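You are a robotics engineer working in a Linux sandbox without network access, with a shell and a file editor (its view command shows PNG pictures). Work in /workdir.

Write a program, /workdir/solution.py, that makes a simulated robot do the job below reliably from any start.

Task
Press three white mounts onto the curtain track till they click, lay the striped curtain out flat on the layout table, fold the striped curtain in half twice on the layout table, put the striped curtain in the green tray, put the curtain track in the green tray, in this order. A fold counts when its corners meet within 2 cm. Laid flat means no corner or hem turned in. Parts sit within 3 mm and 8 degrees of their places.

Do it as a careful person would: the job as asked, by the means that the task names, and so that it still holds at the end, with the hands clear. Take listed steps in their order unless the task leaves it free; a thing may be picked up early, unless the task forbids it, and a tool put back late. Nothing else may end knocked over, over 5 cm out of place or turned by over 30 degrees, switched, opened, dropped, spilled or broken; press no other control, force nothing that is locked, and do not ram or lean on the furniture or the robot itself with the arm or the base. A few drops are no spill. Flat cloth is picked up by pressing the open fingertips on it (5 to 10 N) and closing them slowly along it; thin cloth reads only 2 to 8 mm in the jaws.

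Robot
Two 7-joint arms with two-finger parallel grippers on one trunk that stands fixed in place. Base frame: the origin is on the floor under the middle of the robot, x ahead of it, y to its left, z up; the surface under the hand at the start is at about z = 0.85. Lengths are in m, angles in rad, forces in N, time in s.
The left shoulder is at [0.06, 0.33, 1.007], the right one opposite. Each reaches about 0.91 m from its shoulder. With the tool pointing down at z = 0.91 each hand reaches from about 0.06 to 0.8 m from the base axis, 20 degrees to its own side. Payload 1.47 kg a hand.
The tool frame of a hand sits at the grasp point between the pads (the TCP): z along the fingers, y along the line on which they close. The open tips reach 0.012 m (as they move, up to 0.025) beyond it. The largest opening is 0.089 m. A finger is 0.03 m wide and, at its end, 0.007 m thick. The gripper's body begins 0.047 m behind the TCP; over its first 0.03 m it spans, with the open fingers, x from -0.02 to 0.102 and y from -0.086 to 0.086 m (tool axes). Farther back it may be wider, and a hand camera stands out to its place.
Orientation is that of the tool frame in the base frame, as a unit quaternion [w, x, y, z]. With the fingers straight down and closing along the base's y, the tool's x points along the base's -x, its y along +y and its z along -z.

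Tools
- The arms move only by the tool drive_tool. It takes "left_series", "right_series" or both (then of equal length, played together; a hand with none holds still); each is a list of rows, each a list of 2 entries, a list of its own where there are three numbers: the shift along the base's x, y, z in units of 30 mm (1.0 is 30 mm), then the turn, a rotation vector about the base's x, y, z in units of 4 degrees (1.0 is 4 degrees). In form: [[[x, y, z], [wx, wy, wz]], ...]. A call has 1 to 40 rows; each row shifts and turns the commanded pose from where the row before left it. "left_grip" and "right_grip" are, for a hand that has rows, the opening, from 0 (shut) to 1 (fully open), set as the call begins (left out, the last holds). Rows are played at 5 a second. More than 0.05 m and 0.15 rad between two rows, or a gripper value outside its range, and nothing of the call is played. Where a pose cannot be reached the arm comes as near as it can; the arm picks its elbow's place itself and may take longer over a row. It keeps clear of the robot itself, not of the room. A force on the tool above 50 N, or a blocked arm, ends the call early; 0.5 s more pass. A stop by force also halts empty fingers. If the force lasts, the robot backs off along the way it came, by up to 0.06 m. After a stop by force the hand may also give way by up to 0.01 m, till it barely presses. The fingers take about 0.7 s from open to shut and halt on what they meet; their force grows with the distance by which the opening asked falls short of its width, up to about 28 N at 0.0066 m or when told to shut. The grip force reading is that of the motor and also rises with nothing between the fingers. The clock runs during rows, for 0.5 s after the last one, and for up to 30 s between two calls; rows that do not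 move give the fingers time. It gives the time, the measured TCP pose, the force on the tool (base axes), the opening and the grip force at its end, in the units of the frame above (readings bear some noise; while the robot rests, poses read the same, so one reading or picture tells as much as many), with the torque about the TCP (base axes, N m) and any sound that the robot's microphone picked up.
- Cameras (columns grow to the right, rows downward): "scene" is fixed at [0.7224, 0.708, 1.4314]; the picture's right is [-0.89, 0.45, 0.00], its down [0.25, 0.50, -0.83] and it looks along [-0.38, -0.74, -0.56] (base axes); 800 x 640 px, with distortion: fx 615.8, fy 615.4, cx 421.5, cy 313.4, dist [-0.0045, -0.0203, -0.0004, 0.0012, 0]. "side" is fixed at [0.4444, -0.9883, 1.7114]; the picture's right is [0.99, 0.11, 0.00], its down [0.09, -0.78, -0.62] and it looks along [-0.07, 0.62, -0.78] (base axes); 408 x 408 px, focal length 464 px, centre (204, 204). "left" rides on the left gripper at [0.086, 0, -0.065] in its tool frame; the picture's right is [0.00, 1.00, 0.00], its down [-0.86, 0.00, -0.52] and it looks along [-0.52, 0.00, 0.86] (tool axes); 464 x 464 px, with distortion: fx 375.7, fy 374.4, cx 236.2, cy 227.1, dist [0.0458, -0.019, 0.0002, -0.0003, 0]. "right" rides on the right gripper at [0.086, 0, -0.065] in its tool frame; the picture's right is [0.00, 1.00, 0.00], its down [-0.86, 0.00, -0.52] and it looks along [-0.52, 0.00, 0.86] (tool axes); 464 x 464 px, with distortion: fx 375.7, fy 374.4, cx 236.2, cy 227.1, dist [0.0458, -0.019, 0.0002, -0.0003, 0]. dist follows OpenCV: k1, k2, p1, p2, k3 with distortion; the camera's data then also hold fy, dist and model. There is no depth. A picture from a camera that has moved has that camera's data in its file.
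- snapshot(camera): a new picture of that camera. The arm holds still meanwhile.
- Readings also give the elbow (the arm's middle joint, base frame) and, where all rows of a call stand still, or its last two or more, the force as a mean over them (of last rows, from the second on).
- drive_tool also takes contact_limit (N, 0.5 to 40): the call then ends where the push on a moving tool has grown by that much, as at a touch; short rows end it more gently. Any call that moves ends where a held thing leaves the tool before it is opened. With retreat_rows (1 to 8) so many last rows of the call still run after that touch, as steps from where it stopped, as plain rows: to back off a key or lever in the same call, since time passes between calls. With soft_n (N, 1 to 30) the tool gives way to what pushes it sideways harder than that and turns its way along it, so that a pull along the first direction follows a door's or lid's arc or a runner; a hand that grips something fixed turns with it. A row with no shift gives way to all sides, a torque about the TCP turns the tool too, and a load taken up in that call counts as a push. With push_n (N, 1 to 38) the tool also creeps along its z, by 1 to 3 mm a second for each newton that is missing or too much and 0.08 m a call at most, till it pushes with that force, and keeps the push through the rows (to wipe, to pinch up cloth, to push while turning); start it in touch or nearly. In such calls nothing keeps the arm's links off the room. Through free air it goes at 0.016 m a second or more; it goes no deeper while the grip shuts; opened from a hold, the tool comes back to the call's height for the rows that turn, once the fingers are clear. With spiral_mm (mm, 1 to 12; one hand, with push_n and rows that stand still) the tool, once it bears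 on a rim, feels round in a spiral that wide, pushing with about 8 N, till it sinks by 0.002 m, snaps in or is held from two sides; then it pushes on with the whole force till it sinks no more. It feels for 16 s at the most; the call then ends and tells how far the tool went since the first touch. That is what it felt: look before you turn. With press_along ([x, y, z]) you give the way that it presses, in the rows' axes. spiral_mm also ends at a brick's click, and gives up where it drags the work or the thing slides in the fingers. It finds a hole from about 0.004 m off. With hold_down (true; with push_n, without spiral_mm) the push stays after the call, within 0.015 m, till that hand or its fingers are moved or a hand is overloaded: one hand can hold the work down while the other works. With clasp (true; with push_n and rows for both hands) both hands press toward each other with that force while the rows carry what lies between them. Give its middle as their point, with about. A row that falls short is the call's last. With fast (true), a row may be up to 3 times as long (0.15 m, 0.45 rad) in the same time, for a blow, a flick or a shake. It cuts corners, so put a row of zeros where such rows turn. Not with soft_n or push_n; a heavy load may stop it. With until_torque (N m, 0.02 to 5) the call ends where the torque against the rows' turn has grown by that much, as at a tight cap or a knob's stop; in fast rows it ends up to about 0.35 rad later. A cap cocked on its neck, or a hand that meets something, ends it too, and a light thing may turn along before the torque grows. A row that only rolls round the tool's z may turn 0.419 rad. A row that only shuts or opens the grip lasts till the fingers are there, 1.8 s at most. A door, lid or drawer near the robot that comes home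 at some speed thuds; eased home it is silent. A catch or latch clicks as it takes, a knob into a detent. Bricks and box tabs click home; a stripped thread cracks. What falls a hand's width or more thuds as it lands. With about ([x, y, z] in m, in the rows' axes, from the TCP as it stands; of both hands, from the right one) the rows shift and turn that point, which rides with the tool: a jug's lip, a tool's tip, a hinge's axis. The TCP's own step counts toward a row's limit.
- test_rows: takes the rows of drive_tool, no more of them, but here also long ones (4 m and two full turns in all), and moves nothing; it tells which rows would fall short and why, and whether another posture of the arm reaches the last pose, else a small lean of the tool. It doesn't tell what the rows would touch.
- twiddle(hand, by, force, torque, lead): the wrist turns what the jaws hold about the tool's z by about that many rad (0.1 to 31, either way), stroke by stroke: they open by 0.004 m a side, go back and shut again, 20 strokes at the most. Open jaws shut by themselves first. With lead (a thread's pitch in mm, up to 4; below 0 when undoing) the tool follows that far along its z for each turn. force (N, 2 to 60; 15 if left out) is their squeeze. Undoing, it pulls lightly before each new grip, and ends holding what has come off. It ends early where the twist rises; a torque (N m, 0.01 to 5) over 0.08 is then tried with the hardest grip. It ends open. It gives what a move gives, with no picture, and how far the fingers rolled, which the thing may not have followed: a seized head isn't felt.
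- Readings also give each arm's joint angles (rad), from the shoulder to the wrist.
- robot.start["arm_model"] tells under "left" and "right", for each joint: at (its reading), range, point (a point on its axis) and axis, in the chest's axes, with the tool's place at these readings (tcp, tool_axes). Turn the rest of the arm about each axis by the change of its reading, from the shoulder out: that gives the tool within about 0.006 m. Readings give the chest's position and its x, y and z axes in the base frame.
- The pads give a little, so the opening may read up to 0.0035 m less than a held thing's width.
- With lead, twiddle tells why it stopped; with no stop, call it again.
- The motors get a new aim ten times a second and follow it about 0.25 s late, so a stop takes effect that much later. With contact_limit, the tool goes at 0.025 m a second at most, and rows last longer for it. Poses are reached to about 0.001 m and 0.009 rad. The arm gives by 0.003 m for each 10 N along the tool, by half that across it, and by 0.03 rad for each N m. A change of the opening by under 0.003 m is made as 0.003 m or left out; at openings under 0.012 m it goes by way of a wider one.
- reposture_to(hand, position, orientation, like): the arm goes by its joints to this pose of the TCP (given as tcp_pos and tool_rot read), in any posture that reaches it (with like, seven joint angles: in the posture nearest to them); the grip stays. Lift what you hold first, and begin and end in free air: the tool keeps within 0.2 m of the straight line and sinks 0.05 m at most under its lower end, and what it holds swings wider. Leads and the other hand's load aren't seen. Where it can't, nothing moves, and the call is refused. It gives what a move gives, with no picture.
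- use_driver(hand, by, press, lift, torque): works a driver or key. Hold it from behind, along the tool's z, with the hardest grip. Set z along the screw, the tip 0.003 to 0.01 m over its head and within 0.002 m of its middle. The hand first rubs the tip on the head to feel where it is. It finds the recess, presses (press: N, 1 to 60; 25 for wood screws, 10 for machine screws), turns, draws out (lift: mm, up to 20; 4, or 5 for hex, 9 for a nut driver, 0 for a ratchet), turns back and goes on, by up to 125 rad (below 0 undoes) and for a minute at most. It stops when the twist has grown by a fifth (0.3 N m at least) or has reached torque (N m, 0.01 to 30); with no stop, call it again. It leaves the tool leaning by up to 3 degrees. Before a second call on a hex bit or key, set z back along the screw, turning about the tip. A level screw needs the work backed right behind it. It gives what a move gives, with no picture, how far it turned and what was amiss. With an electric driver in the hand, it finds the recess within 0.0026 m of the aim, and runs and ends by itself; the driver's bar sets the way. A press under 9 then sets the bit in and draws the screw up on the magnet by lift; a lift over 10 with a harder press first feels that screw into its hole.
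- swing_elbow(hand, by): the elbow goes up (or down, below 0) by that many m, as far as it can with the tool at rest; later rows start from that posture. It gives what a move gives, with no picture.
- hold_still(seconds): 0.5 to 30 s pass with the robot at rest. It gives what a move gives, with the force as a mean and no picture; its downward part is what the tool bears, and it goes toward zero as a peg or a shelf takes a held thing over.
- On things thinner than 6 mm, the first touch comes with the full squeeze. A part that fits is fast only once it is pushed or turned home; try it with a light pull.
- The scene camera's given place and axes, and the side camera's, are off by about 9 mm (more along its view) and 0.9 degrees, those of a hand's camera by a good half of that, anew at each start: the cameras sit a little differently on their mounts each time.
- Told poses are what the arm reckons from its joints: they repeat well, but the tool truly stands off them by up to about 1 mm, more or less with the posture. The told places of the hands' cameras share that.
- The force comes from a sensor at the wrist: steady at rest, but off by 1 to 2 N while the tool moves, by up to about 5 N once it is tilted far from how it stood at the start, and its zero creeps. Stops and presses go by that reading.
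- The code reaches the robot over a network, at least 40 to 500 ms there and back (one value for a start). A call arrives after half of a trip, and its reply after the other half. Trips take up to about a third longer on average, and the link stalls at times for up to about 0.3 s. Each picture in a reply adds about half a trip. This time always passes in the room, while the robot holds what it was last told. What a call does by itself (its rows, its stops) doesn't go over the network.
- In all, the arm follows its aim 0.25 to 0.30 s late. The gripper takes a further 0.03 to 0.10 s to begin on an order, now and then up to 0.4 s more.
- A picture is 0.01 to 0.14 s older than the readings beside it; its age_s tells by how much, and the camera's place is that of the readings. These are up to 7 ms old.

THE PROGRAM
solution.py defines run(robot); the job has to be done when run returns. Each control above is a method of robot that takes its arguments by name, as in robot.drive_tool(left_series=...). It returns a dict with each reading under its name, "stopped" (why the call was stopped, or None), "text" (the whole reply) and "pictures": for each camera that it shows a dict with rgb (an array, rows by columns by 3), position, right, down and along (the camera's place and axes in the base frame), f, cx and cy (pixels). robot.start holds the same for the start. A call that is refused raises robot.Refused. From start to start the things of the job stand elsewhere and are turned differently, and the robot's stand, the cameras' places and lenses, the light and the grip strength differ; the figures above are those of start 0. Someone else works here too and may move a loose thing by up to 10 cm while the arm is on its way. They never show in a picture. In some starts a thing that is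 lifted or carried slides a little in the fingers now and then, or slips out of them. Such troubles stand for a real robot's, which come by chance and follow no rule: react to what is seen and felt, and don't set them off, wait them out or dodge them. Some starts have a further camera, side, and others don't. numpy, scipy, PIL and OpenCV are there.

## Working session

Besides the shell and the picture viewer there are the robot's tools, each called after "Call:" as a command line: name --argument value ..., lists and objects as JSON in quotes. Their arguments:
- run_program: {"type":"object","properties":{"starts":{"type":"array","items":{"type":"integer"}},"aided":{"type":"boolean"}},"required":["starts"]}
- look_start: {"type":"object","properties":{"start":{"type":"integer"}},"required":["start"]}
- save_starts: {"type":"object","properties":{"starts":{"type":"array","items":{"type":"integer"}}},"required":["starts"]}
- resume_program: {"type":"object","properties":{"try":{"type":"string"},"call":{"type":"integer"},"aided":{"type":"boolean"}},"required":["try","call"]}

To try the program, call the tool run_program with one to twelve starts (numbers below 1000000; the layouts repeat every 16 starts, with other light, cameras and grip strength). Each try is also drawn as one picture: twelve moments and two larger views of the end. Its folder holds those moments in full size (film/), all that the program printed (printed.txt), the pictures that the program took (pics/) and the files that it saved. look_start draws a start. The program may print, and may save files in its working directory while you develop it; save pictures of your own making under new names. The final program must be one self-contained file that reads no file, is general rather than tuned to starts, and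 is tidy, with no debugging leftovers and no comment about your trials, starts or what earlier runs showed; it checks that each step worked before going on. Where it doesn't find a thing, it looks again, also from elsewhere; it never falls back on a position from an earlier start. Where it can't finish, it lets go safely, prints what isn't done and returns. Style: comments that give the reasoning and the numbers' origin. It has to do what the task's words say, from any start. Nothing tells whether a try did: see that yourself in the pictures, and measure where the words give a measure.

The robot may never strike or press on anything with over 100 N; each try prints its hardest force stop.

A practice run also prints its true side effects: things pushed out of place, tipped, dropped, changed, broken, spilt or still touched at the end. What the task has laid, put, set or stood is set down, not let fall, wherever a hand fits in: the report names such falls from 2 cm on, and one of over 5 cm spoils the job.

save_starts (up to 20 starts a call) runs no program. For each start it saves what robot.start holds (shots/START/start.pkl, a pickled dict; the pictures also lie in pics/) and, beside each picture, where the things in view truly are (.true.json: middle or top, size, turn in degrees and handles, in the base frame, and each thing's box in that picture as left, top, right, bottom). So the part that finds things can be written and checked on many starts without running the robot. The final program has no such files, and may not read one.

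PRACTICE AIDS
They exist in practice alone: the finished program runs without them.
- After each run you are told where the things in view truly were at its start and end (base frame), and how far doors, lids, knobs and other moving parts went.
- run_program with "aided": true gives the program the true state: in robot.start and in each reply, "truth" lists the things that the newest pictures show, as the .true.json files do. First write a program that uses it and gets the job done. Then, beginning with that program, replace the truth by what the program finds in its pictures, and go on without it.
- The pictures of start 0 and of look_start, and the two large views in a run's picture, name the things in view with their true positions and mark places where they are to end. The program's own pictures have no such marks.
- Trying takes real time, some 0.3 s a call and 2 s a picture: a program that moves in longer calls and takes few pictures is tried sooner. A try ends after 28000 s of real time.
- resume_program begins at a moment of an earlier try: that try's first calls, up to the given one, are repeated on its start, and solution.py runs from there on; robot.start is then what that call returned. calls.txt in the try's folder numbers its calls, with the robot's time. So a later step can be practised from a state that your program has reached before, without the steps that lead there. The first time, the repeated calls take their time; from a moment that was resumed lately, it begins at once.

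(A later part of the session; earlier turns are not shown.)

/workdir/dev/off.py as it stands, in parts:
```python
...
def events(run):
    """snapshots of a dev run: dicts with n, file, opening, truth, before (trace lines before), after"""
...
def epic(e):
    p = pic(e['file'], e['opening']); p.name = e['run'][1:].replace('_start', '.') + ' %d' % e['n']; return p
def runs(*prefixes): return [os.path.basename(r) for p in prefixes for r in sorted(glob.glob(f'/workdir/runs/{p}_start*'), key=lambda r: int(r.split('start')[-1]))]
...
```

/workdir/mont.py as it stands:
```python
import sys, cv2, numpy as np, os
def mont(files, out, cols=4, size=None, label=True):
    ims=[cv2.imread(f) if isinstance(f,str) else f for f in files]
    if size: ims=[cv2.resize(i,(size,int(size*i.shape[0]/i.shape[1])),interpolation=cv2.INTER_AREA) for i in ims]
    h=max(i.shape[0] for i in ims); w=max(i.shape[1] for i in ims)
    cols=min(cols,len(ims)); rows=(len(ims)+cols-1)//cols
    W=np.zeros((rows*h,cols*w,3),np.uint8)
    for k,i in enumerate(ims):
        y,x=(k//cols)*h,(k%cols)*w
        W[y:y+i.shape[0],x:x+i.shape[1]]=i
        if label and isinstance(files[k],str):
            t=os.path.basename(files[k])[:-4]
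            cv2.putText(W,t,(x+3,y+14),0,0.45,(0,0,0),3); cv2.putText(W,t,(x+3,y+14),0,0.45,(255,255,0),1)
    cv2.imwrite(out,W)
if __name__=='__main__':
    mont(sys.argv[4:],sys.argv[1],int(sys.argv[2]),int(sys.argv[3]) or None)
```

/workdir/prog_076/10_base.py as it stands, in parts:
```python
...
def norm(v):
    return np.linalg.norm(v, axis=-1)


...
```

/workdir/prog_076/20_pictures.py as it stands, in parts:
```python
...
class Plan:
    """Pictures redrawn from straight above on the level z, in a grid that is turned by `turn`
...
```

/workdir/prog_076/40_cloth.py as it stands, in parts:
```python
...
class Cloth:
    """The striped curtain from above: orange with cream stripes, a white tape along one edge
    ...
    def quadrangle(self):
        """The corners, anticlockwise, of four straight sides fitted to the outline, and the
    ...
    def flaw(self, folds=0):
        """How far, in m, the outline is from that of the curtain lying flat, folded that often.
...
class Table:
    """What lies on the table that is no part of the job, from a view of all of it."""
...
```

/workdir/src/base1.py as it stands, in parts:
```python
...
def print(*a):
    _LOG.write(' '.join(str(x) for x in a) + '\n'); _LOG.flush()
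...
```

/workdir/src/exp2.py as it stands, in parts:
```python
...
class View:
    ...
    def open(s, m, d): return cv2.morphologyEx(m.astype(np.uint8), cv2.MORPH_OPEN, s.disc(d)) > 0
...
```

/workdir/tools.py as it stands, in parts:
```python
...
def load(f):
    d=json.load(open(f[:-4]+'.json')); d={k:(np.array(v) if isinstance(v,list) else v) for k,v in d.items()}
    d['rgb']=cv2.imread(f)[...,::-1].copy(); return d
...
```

```bash
cd /workdir/dev; grep -n '^> ' ../runs/080_start58/log.txt | tail -22; awk '/^> fold /{n++} n==2' ../runs/080_start58/log.txt | grep -v '^   T \(mount\|track\)' | cut -c1-260 | head -70
```

```text
152:> take right Pose(p=array([ 0.6939, -0.1373,  0.8785]), yaw=-2.899862295159104, lean=array([ 0., -0.])) 0.018 0.042
212:> lay_flat
213:> look
222:> drag
223:> pinch
273:> look
289:> lay
290:> pinch
344:> spread
370:> look
380:> smooth
405:> look
414:> fold 0 0
415:> pinch
473:> look
483:> fold 0.12 1.5707963267948966
484:> pinch
546:> look
555:> checked 2
571:> find_tray
573:> tow
574:> pinch
> fold 0.12 1.5707963267948966
> pinch
[119 drive l9 r9 {'fast': True, 'left_grip': 0.74, 'right_grip': 0.78} t=193 real 8]  
   J l [1.2, 0.4, -0.7, 1.7, 0.2, 1.2, 0.5] e[0.14, 0.21, 1.27] r [0.8, -0.1, 0.1, 2.2, 0.0, 1.1, 1.1] e[0.07, -0.31, 1.3]
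   T curtain [[0.325, 0.166, 0.851], [0.322, 0.163, 0.851], [0.322, -0.167, 0.856], [0.323, -0.167, 0.851]] top 0.863 open 0.5
[120 drive l2 r2 {} t=194 real 2]   | l [0.5107, 0.0001, 0.9453] F[0.3, -0.5, 0.1] w0.066 gf0.1 | r [0.3392, 0.0001, 0.9452] F[0.0, -0.3, 0.1] w0.0689 gf0.1
   J l [1.2, 0.4, -0.7, 1.7, 0.3, 1.2, 0.4] e[0.14, 0.2, 1.26] r [0.8, -0.1, 0.1, 2.2, 0.0, 1.0, 1.1] e[0.07, -0.31, 1.3]
   T curtain [[0.325, 0.166, 0.851], [0.322, 0.163, 0.851], [0.322, -0.167, 0.856], [0.323, -0.167, 0.851]] top 0.863 open 0.5
[121 drive l3 r3 {} t=195 real 5]   | l [0.5103, 0.0009, 0.879] F[0.8, 0.1, -0.5] w0.066 gf0.0 | r [0.3383, 0.0004, 0.8784] F[-0.3, -0.3, 0.0] w0.0689 gf0.1
   J l [1.2, 0.5, -0.7, 1.8, 0.3, 1.0, 0.4] e[0.15, 0.18, 1.25] r [0.8, -0.0, 0.1, 2.3, 0.0, 0.8, 1.1] e[0.09, -0.29, 1.3]
   T curtain [[0.325, 0.166, 0.851], [0.322, 0.163, 0.851], [0.322, -0.167, 0.856], [0.323, -0.167, 0.851]] top 0.861 open 0.5
[122 drive l2 r2 {'push_n': 7} t=196 real 9]   | l [0.5099, 0.001, 0.8726] F[0.4, -0.1, 0.0] w0.066 gf0.0 | r [0.3386, 0.0009, 0.8727] F[-0.2, 0.3, 0.0] w0.0689 gf0.1
   J l [1.2, 0.5, -0.7, 1.8, 0.3, 1.0, 0.4] e[0.15, 0.18, 1.25] r [0.8, 0.0, 0.1, 2.3, 0.0, 0.8, 1.1] e[0.1, -0.29, 1.3]
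   T curtain [[0.325, 0.166, 0.851], [0.322, 0.163, 0.851], [0.322, -0.167, 0.856], [0.323, -0.167, 0.851]] top 0.858 open 0.5
[123 drive l1 r1 {'push_n': 7, 'left_grip': 0.6, 'right_grip': 0.62} t=198 real 12]   | l [0.5111, 0.0002, 0.8737] F[-0.5, 1.1, 7.8] w0.0532 gf2.0 | r [0.3388, 0.0012, 0.8729] F[-1.0, -1.0, 7.1] w0.0557 gf1.5
   J l [1.2, 0.5, -0.7, 1.8, 0.3, 1.0, 0.4] e[0.15, 0.18, 1.25] r [0.8, 0.0, 0.1, 2.3, 0.0, 0.8, 1.1] e[0.1, -0.29, 1.3]
   T curtain [[0.327, 0.164, 0.851], [0.323, 0.161, 0.851], [0.323, -0.164, 0.856], [0.324, -0.164, 0.851]] top 0.864 open 0.49
[124 drive l1 r1 {'push_n': 7, 'left_grip': 0.45, 'right_grip': 0.46} t=199 real 10]   | l [0.5117, 0.0005, 0.8756] F[0.8, 0.4, 7.2] w0.0392 gf1.6 | r [0.3398, 0.0013, 0.8752] F[0.6, -0.2, 8.4] w0.0405 gf1.4
   J l [1.2, 0.5, -0.7, 1.8, 0.3, 1.0, 0.4] e[0.15, 0.18, 1.25] r [0.8, 0.0, 0.1, 2.3, -0.0, 0.8, 1.1] e[0.1, -0.29, 1.3]
   T curtain [[0.328, 0.158, 0.851], [0.324, 0.155, 0.851], [0.324, -0.156, 0.856], [0.325, -0.156, 0.851]] top 0.873 open 0.47
[125 drive l1 r1 {'push_n': 7, 'left_grip': 0.3, 'right_grip': 0.3} t=200 real 10]   | l [0.5113, 0.0005, 0.8764] F[-1.0, 1.1, 7.9] w0.0253 gf2.1 | r [0.3403, 0.0016, 0.8763] F[1.3, 0.5, 6.5] w0.0264 gf0.5
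   J l [1.2, 0.5, -0.7, 1.8, 0.3, 1.0, 0.4] e[0.15, 0.18, 1.25] r [0.8, 0.0, 0.1, 2.3, -0.0, 0.8, 1.1] e[0.09, -0.29, 1.3]
   T curtain [[0.328, 0.152, 0.851], [0.324, 0.148, 0.851], [0.324, -0.149, 0.856], [0.325, -0.149, 0.851]] top 0.877 open 0.45
[126 drive l1 r1 {} t=202 real 11]   | l [0.51, 0.0017, 0.8855] F[0.2, 0.4, -0.1] w0.0279 gf0.1 | r [0.3383, 0.0003, 0.8855] F[0.0, -0.4, -0.2] w0.0264 gf0.0
   J l [1.2, 0.4, -0.7, 1.8, 0.3, 1.0, 0.4] e[0.15, 0.19, 1.25] r [0.8, -0.0, 0.1, 2.3, -0.0, 0.8, 1.1] e[0.09, -0.29, 1.3]
   T curtain [[0.328, 0.151, 0.851], [0.324, 0.147, 0.851], [0.325, -0.149, 0.856], [0.325, -0.149, 0.851]] top 0.879 open 0.45
[127 drive l1 r1 {'left_grip': 0.0, 'right_grip': 0.0} t=203 real 11]   | l [0.51, 0.0016, 0.8856] F[-0.3, 0.4, 0.1] w0.0029 gf27.3 | r [0.3384, 0.0004, 0.8856] F[0.2, 0.0, 0.2] w0.0029 gf28.5
   J l [1.2, 0.4, -0.7, 1.8, 0.3, 1.0, 0.4] e[0.15, 0.19, 1.25] r [0.8, -0.0, 0.1, 2.3, -0.0, 0.8, 1.1] e[0.09, -0.29, 1.3]
   T curtain [[0.33, 0.148, 0.851], [0.321, 0.133, 0.851], [0.325, -0.141, 0.856], [0.329, -0.15, 0.851]] top 0.881 open 0.43
[128 drive l3 r3 {} t=204 real 11]   | l [0.5099, 0.0014, 0.8929] F[0.6, 0.1, -0.4] w0.0029 gf28.2 | r [0.3385, 0.0, 0.894] F[0.0, 0.1, -0.1] w0.0029 gf27.8
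   J l [1.2, 0.4, -0.7, 1.8, 0.3, 1.0, 0.4] e[0.15, 0.19, 1.25] r [0.8, -0.0, 0.1, 2.3, -0.0, 0.9, 1.1] e[0.09, -0.3, 1.3]
   T curtain [[0.33, 0.148, 0.851], [0.32, 0.133, 0.851], [0.325, -0.141, 0.856], [0.329, -0.15, 0.851]] top 0.888 open 0.43
< pinch True
[129 drive l22 r22 {} t=209 real 65]   | l [0.2051, 0.2053, 1.0524] F[0.2, -0.7, -0.2] w0.0029 gf27.8 | r [0.2058, 0.0344, 1.052] F[0.1, 0.2, -0.5] w0.0029 gf27.9
   J l [1.0, -1.0, -0.2, 2.5, -0.1, 1.6, 2.5] e[-0.06, 0.53, 1.2] r [1.0, -0.3, 0.1, 2.1, 0.0, 1.3, -0.4] e[0.04, -0.36, 1.3]
   T curtain [[0.207, 0.028, 0.868], [0.206, 0.017, 0.883], [0.215, 0.022, 0.879], [0.208, 0.029, 0.864]] top 1.046 open 0.04
[130 drive l4 r4 {} t=211 real 23]   | l [0.2042, 0.2063, 0.9818] F[0.7, -0.9, -0.3] w0.0029 gf27.5 | r [0.2045, 0.034, 0.9822] F[-0.2, 1.1, -0.1] w0.0029 gf27.9
   J l [1.0, -1.1, -0.2, 2.8, -0.2, 1.5, 2.5] e[-0.07, 0.53, 1.18] r [1.0, -0.3, 0.1, 2.3, 0.0, 1.1, -0.4] e[0.04, -0.35, 1.3]
   T curtain [[0.201, 0.028, 0.798], [0.2, 0.017, 0.814], [0.21, 0.022, 0.809], [0.202, 0.028, 0.795]] top 0.976 open 0.05
[131 drive l24 r24 {} t=216 real 71]   | l [0.522, -0.1178, 0.8907] F[-1.8, 0.5, 3.8] w0.0029 gf27.9 | r [0.3496, -0.1174, 0.8893] F[0.7, 0.0, 0.2] w0.0029 gf27.7
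   J l [1.1, 0.7, -0.6, 1.3, 0.4, 1.2, 0.6] e[0.18, 0.13, 1.19] r [0.7, -0.3, -0.1, 2.6, -0.0, 0.9, 0.7] e[0.04, -0.35, 1.3]
   T curtain [[0.348, 0.032, 0.852], [0.336, 0.019, 0.852], [0.339, 0.022, 0.851], [0.348, 0.037, 0.851]] top 0.885 open 0.23
[132 drive l1 r1 {'left_grip': 0.28, 'right_grip': 0.28} t=217 real 9]   | l [0.5226, -0.117, 0.8889] F[0.3, 0.2, -0.4] w0.0249 gf0.1 | r [0.3493, -0.1177, 0.8887] F[-0.2, 0.0, -0.1] w0.0249 gf0.1
   J l [1.2, 0.7, -0.6, 1.3, 0.4, 1.2, 0.6] e[0.18, 0.13, 1.19] r [0.7, -0.3, -0.1, 2.6, -0.0, 0.8, 0.7] e[0.04, -0.35, 1.3]
   T curtain [[0.348, 0.032, 0.852], [0.337, 0.019, 0.852], [0.339, 0.021, 0.851], [0.348, 0.036, 0.851]] top 0.884 open 0.25
[133 drive l2 r2 {} t=219 real 9]  
   J l [1.1, 0.7, -0.6, 1.1, 0.4, 1.4, 0.6] e[0.18, 0.14, 1.2] r [0.7, -0.4, -0.1, 2.4, -0.0, 1.1, 0.7] e[0.02, -0.37, 1.3]
   T curtain [[0.348, 0.032, 0.852], [0.337, 0.018, 0.852], [0.339, 0.021, 0.851], [0.348, 0.036, 0.851]] top 0.865 open 0.27
> look
[134 drive l9 r9 {'fast': True, 'left_grip': 1.0, 'right_grip': 1.0} t=222 real 5]  
   J l [1.8, -0.0, -0.5, 1.1, -0.5, 1.8, 1.1] e[0.08, 0.28, 1.3] r [0.5, -0.8, -0.6, 2.2, -0.4, 1.7, 0.0] e[-0.08, -0.43, 1.25]
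   T curtain [[0.348, 0.032, 0.852], [0.337, 0.018, 0.852], [0.339, 0.021, 0.851], [0.348, 0.036, 0.851]] top 0.865 open 0.27
[135 snaps  {'camera': 'left'} t=222 real 2]  
   T curtain [[0.348, 0.032, 0.852], [0.337, 0.018, 0.852], [0.339, 0.021, 0.851], [0.348, 0.036, 0.851]] top 0.865 open 0.27
< cloth flaw 0.201 rag 0.008 box [[0.328, -0.144], [0.537, -0.149], [0.545, 0.017], [0.34, 0.035]] corners [([0.332, -0.142], 0, 0), ([0.536, -0.149], 0, 0), ([0.544, 0.013], 0, 0), ([0.349, 0.032], 0, 0)]
> checked 2
[136 drive l6 r6 {'fast': True, 'left_grip': 1.0, 'right_grip': 1.0} t=224 real 5]  
   J l [1.8, -0.2, -0.6, 2.0, -0.7, 1.1, 1.4] e[0.09, 0.34, 1.3] r [0.5, -0.8, -0.5, 2.2, -0.4, 1.7, 0.0] e[-0.08, -0.43, 1.25]
   T curtain [[0.348, 0.032, 0.852], [0.337, 0.018, 0.852], [0.339, 0.021, 0.851], [0.348, 0.036, 0.851]] top 0.865 open 0.27
[137 snaps  {'camera': 'left'} t=224 real 1]  
   T curtain [[0.348, 0.032, 0.852], [0.337, 0.018, 0.852], [0.339, 0.021, 0.851], [0.348, 0.036, 0.851]] top 0.865 open 0.27
GAPS F2 [17, 14, 3, 4, 21, 17] [[-11,-14],[-9,-11],[0,4]]
[138 drive l9 r9 {'fast': True, 'left_grip': 1.0, 'right_grip': 1.0} t=228 real 6]  
   J l [1.3, -1.3, -0.7, 2.1, -0.8, 2.1, 0.6] e[0.02, 0.6, 1.12] r [0.6, -0.6, -0.6, 1.7, -0.3, 1.4, -0.0] e[-0.04, -0.43, 1.27]
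   T curtain [[0.348, 0.032, 0.852], [0.337, 0.018, 0.852], [0.339, 0.021, 0.851], [0.348, 0.036, 0.851]] top 0.865 open 0.27
[139 snaps  {'camera': 'right'} t=228 real 1]  
   T curtain [[0.348, 0.032, 0.852], [0.337, 0.018, 0.852], [0.339, 0.021, 0.851], [0.348, 0.036, 0.851]] top 0.865 open 0.27
> find_tray
< find_tray Tray(centre=array([ 0.484, -0.481]), angle=0.0)
> tow
```

```bash
cd /workdir/dev; cat > f1c.py <<'E'
from off import *
import pickle
rows = []
for run in runs(*sys.argv[1:]):
    try:
        ev = events(run); errors, d = pickle.load(open(f'/workdir/runs/{run}/state.pkl', 'rb'))
    except Exception: continue
    table = Table.__new__(Table); table.__dict__.update(d); table.plan = Plan.__new__(Plan); table.plan.__dict__.update(d['plan'])
    sel = [e for e in ev if e['stage'] == 'look' and e['curtain'] is not None and norm(e['curtain'][0] - e['curtain'][1]) < 0.06 and norm(e['curtain'][2] - e['curtain'][3]) < 0.06 and norm(e['curtain'][0] - e['curtain'][3]) > 0.25]
    for e in sel[:1]:
        p = epic(e); cloth = Cloth([p], p.position[:2], table); c = e['curtain'] * 1000
        box, rag = cloth.quadrangle(); box = box * 1000
        near = box[np.argsort(box[:, 0])[:2]]; l, r = near[:, 1].max(), near[:, 1].min()
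        sides = np.sort(norm(np.roll(box, -1, 0) - box))
        tapeleft = cloth.plan.xy[cloth.tape][:, 1].mean() > cloth.centre[1]
        rows.append((max(norm(c[0] - c[1]), norm(c[2] - c[3])), '%-10s flaw %4.1f rag %4.1f sides %s  left err %4.1f right err %4.1f  d01 %s d32 %s %s' % (p.name, 1000 * cloth.flaw(1), 1000 * rag, sides.round().astype(int), l - c[:, 1].max(), r - c[:, 1].min(), (c[1] - c[0])[:2].round().astype(int), (c[2] - c[3])[:2].round().astype(int), 'TL' if tapeleft else '')))
for g, l in sorted(rows): print('%3.0f' % g, l)
E
time python3 f1c.py 069 074 076 080
```

```text
  4 80.66 120  flaw  5.7 rag  2.9 sides [206 208 335 336]  left err  1.8 right err -0.9  d01 [-4 -1] d32 [3 0] 
  4 69.51 259  flaw  6.0 rag  4.0 sides [207 209 335 335]  left err  0.4 right err -0.5  d01 [3 2] d32 [4 1] TL
  4 80.56 114  flaw  5.8 rag  3.7 sides [205 209 334 336]  left err  3.0 right err  0.2  d01 [-2 -1] d32 [-1 -1] 
  4 80.65 113  flaw  5.2 rag  2.9 sides [205 207 334 335]  left err  3.3 right err  2.1  d01 [-2  0] d32 [-1  3] 
  5 80.61 110  flaw  6.1 rag  3.2 sides [206 210 334 336]  left err  3.8 right err  0.7  d01 [-3  1] d32 [-4  1] 
  5 76.46 112  flaw  8.5 rag  3.5 sides [208 209 337 338]  left err  6.2 right err  0.7  d01 [-3 -3] d32 [-1  0] 
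  5 76.45 125  flaw  8.7 rag  4.0 sides [206 208 333 339]  left err  3.5 right err -0.2  d01 [-3 -4] d32 [-1  1] 
  5 80.45 108  flaw  5.9 rag  3.5 sides [206 208 334 336]  left err  3.3 right err  1.4  d01 [-2 -1] d32 [-4  1] 
  5 80.58 118  flaw  6.5 rag  4.4 sides [205 208 332 335]  left err  2.1 right err  0.0  d01 [-3 -3] d32 [-1  0] 
  5 76.61 107  flaw  7.2 rag  3.8 sides [206 210 336 337]  left err  3.9 right err  1.6  d01 [-5 -2] d32 [-2 -2] 
  6 76.36 113  flaw  6.2 rag  3.6 sides [204 207 333 336]  left err -0.3 right err -2.5  d01 [-1 -4] d32 [-2  0] 
  6 69.48 229  flaw  7.7 rag  5.1 sides [207 207 332 335]  left err  0.3 right err -1.1  d01 [-2  1] d32 [5 3] TL
  7 76.49 112  flaw  7.5 rag  3.5 sides [206 209 335 337]  left err  2.7 right err -0.8  d01 [-2 -1] d32 [0 1] 
  7 76.62 129  flaw 10.0 rag  4.3 sides [206 208 334 340]  left err  1.5 right err -1.5  d01 [-4 -5] d32 [ 0 -5] 
  7 80.63 118  flaw  6.6 rag  3.0 sides [205 209 333 337]  left err  0.3 right err -0.3  d01 [ 0 -5] d32 [-3 -1] 
  7 80.40 113  flaw  7.2 rag  2.3 sides [205 208 334 337]  left err -0.3 right err -1.6  d01 [ 1 -5] d32 [-3  0] 
  7 80.62 112  flaw  7.0 rag  4.5 sides [206 209 334 337]  left err  2.5 right err -0.5  d01 [-2 -4] d32 [ 0 -1] 
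  8 80.49 113  flaw  6.4 rag  2.4 sides [206 209 336 336]  left err  0.6 right err -0.2  d01 [-2 -1] d32 [-1  3] 
  8 76.40 126  flaw 10.2 rag  2.4 sides [204 208 333 340]  left err  0.3 right err -1.9  d01 [ 0 -7] d32 [-2 -3] 
  8 80.46 112  flaw  9.5 rag  2.3 sides [208 209 337 339]  left err  2.0 right err  0.5  d01 [ 0 -7] d32 [-1 -4] 
  8 74.58 108  flaw  8.8 rag  4.7 sides [204 208 331 339]  left err  1.6 right err -1.1  d01 [-2 -8] d32 [-1 -2] 
  8 74.66 111  flaw 11.3 rag  5.9 sides [204 209 332 341]  left err  1.4 right err -2.8  d01 [-2 -8] d32 [ 4 -4] 
  9 80.36 112  flaw  8.2 rag  2.8 sides [204 208 331 338]  left err -2.5 right err -1.6  d01 [ 0 -8] d32 [ 0 -3] 
  9 74.57 143  flaw  6.5 rag  4.3 sides [205 209 334 335]  left err -0.5 right err -0.6  d01 [-1  2] d32 [5 7] TL
  9 76.65 111  flaw  5.6 rag  3.1 sides [204 208 334 336]  left err  1.0 right err  0.4  d01 [-3 -5] d32 [-1 -1] 
  9 76.63 116  flaw 10.0 rag  2.7 sides [205 209 332 340]  left err  0.2 right err -0.8  d01 [ 0 -8] d32 [-3 -5] 
 10 69.46 180  flaw 12.1 rag  4.9 sides [206 210 333 342]  left err  7.7 right err  0.7  d01 [-3 -9] d32 [-1 -2] 
 10 69.47 181  flaw  9.7 rag  3.3 sides [204 211 333 340]  left err  1.4 right err  0.7  d01 [ 1 -9] d32 [-1 -4] 
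 11 69.49 183  flaw  9.7 rag  3.4 sides [205 209 333 340]  left err  0.7 right err -2.0  d01 [ -1 -11] d32 [ 1 -2] 
 12 74.63 109  flaw  6.4 rag  3.2 sides [203 209 332 336]  left err  2.5 right err  0.0  d01 [ 9 -6] d32 [-1  0] 
 12 69.50 182  flaw 11.4 rag  5.3 sides [203 208 330 341]  left err  1.5 right err -2.9  d01 [ -3 -11] d32 [ 5 -4] 
 12 69.54 255  flaw  7.4 rag  4.9 sides [205 207 330 335]  left err -6.5 right err -2.1  d01 [-4  2] d32 [4 7] TL
 12 74.64 108  flaw 13.2 rag  4.9 sides [202 208 331 343]  left err  1.8 right err -1.5  d01 [ -2 -12] d32 [ 1 -6] 
 13 74.59 119  flaw 12.4 rag  4.9 sides [204 209 332 342]  left err  2.0 right err  0.6  d01 [ -3 -12] d32 [-1 -7] 
 13 74.65 116  flaw 10.3 rag  3.2 sides [205 209 332 340]  left err -0.5 right err  0.3  d01 [  0 -13] d32 [ 0 -5] 
 13 74.60 110  flaw 11.7 rag  5.6 sides [203 208 329 342]  left err -1.6 right err  0.7  d01 [ -1 -13] d32 [ 1 -9] 
 13 74.56 131  flaw 11.1 rag  3.8 sides [204 209 331 341]  left err  0.9 right err  0.9  d01 [ -1 -13] d32 [ 1 -4] 
 13 69.52 183  flaw 10.8 rag  5.6 sides [204 208 334 341]  left err  0.1 right err -1.7  d01 [ -3 -12] d32 [ 0 -6] 
 14 76.56 112  flaw  6.5 rag  3.0 sides [204 208 333 337]  left err  1.6 right err  0.1  d01 [ 6 -7] d32 [-1 -2] 
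 14 69.44 189  flaw 10.6 rag  4.7 sides [204 209 334 341]  left err  1.3 right err  0.8  d01 [ -4 -13] d32 [ 1 -5] 
 14 74.62 104  flaw 12.9 rag  5.2 sides [204 209 332 343]  left err  2.3 right err -0.5  d01 [ -3 -13] d32 [ 1 -5] 
 14 69.55 222  flaw 12.9 rag  6.8 sides [204 208 330 343]  left err  2.9 right err  0.1  d01 [ -6 -13] d32 [ 1 -6] 
 15 69.45 245  flaw 10.4 rag  5.7 sides [202 208 333 340]  left err  2.7 right err  2.5  d01 [ -9 -11] d32 [ 3 -5] 
 15 74.61 101  flaw 11.4 rag  7.6 sides [203 211 335 341]  left err  3.3 right err  1.2  d01 [ -8 -13] d32 [-2 -6] 
 23 76.66 129  flaw  4.1 rag  2.6 sides [205 208 334 334]  left err  2.9 right err -0.7  d01 [-23   4] d32 [-1  2] 
real	0m40.761s
user	0m37.917s
sys	0m3.094s
```

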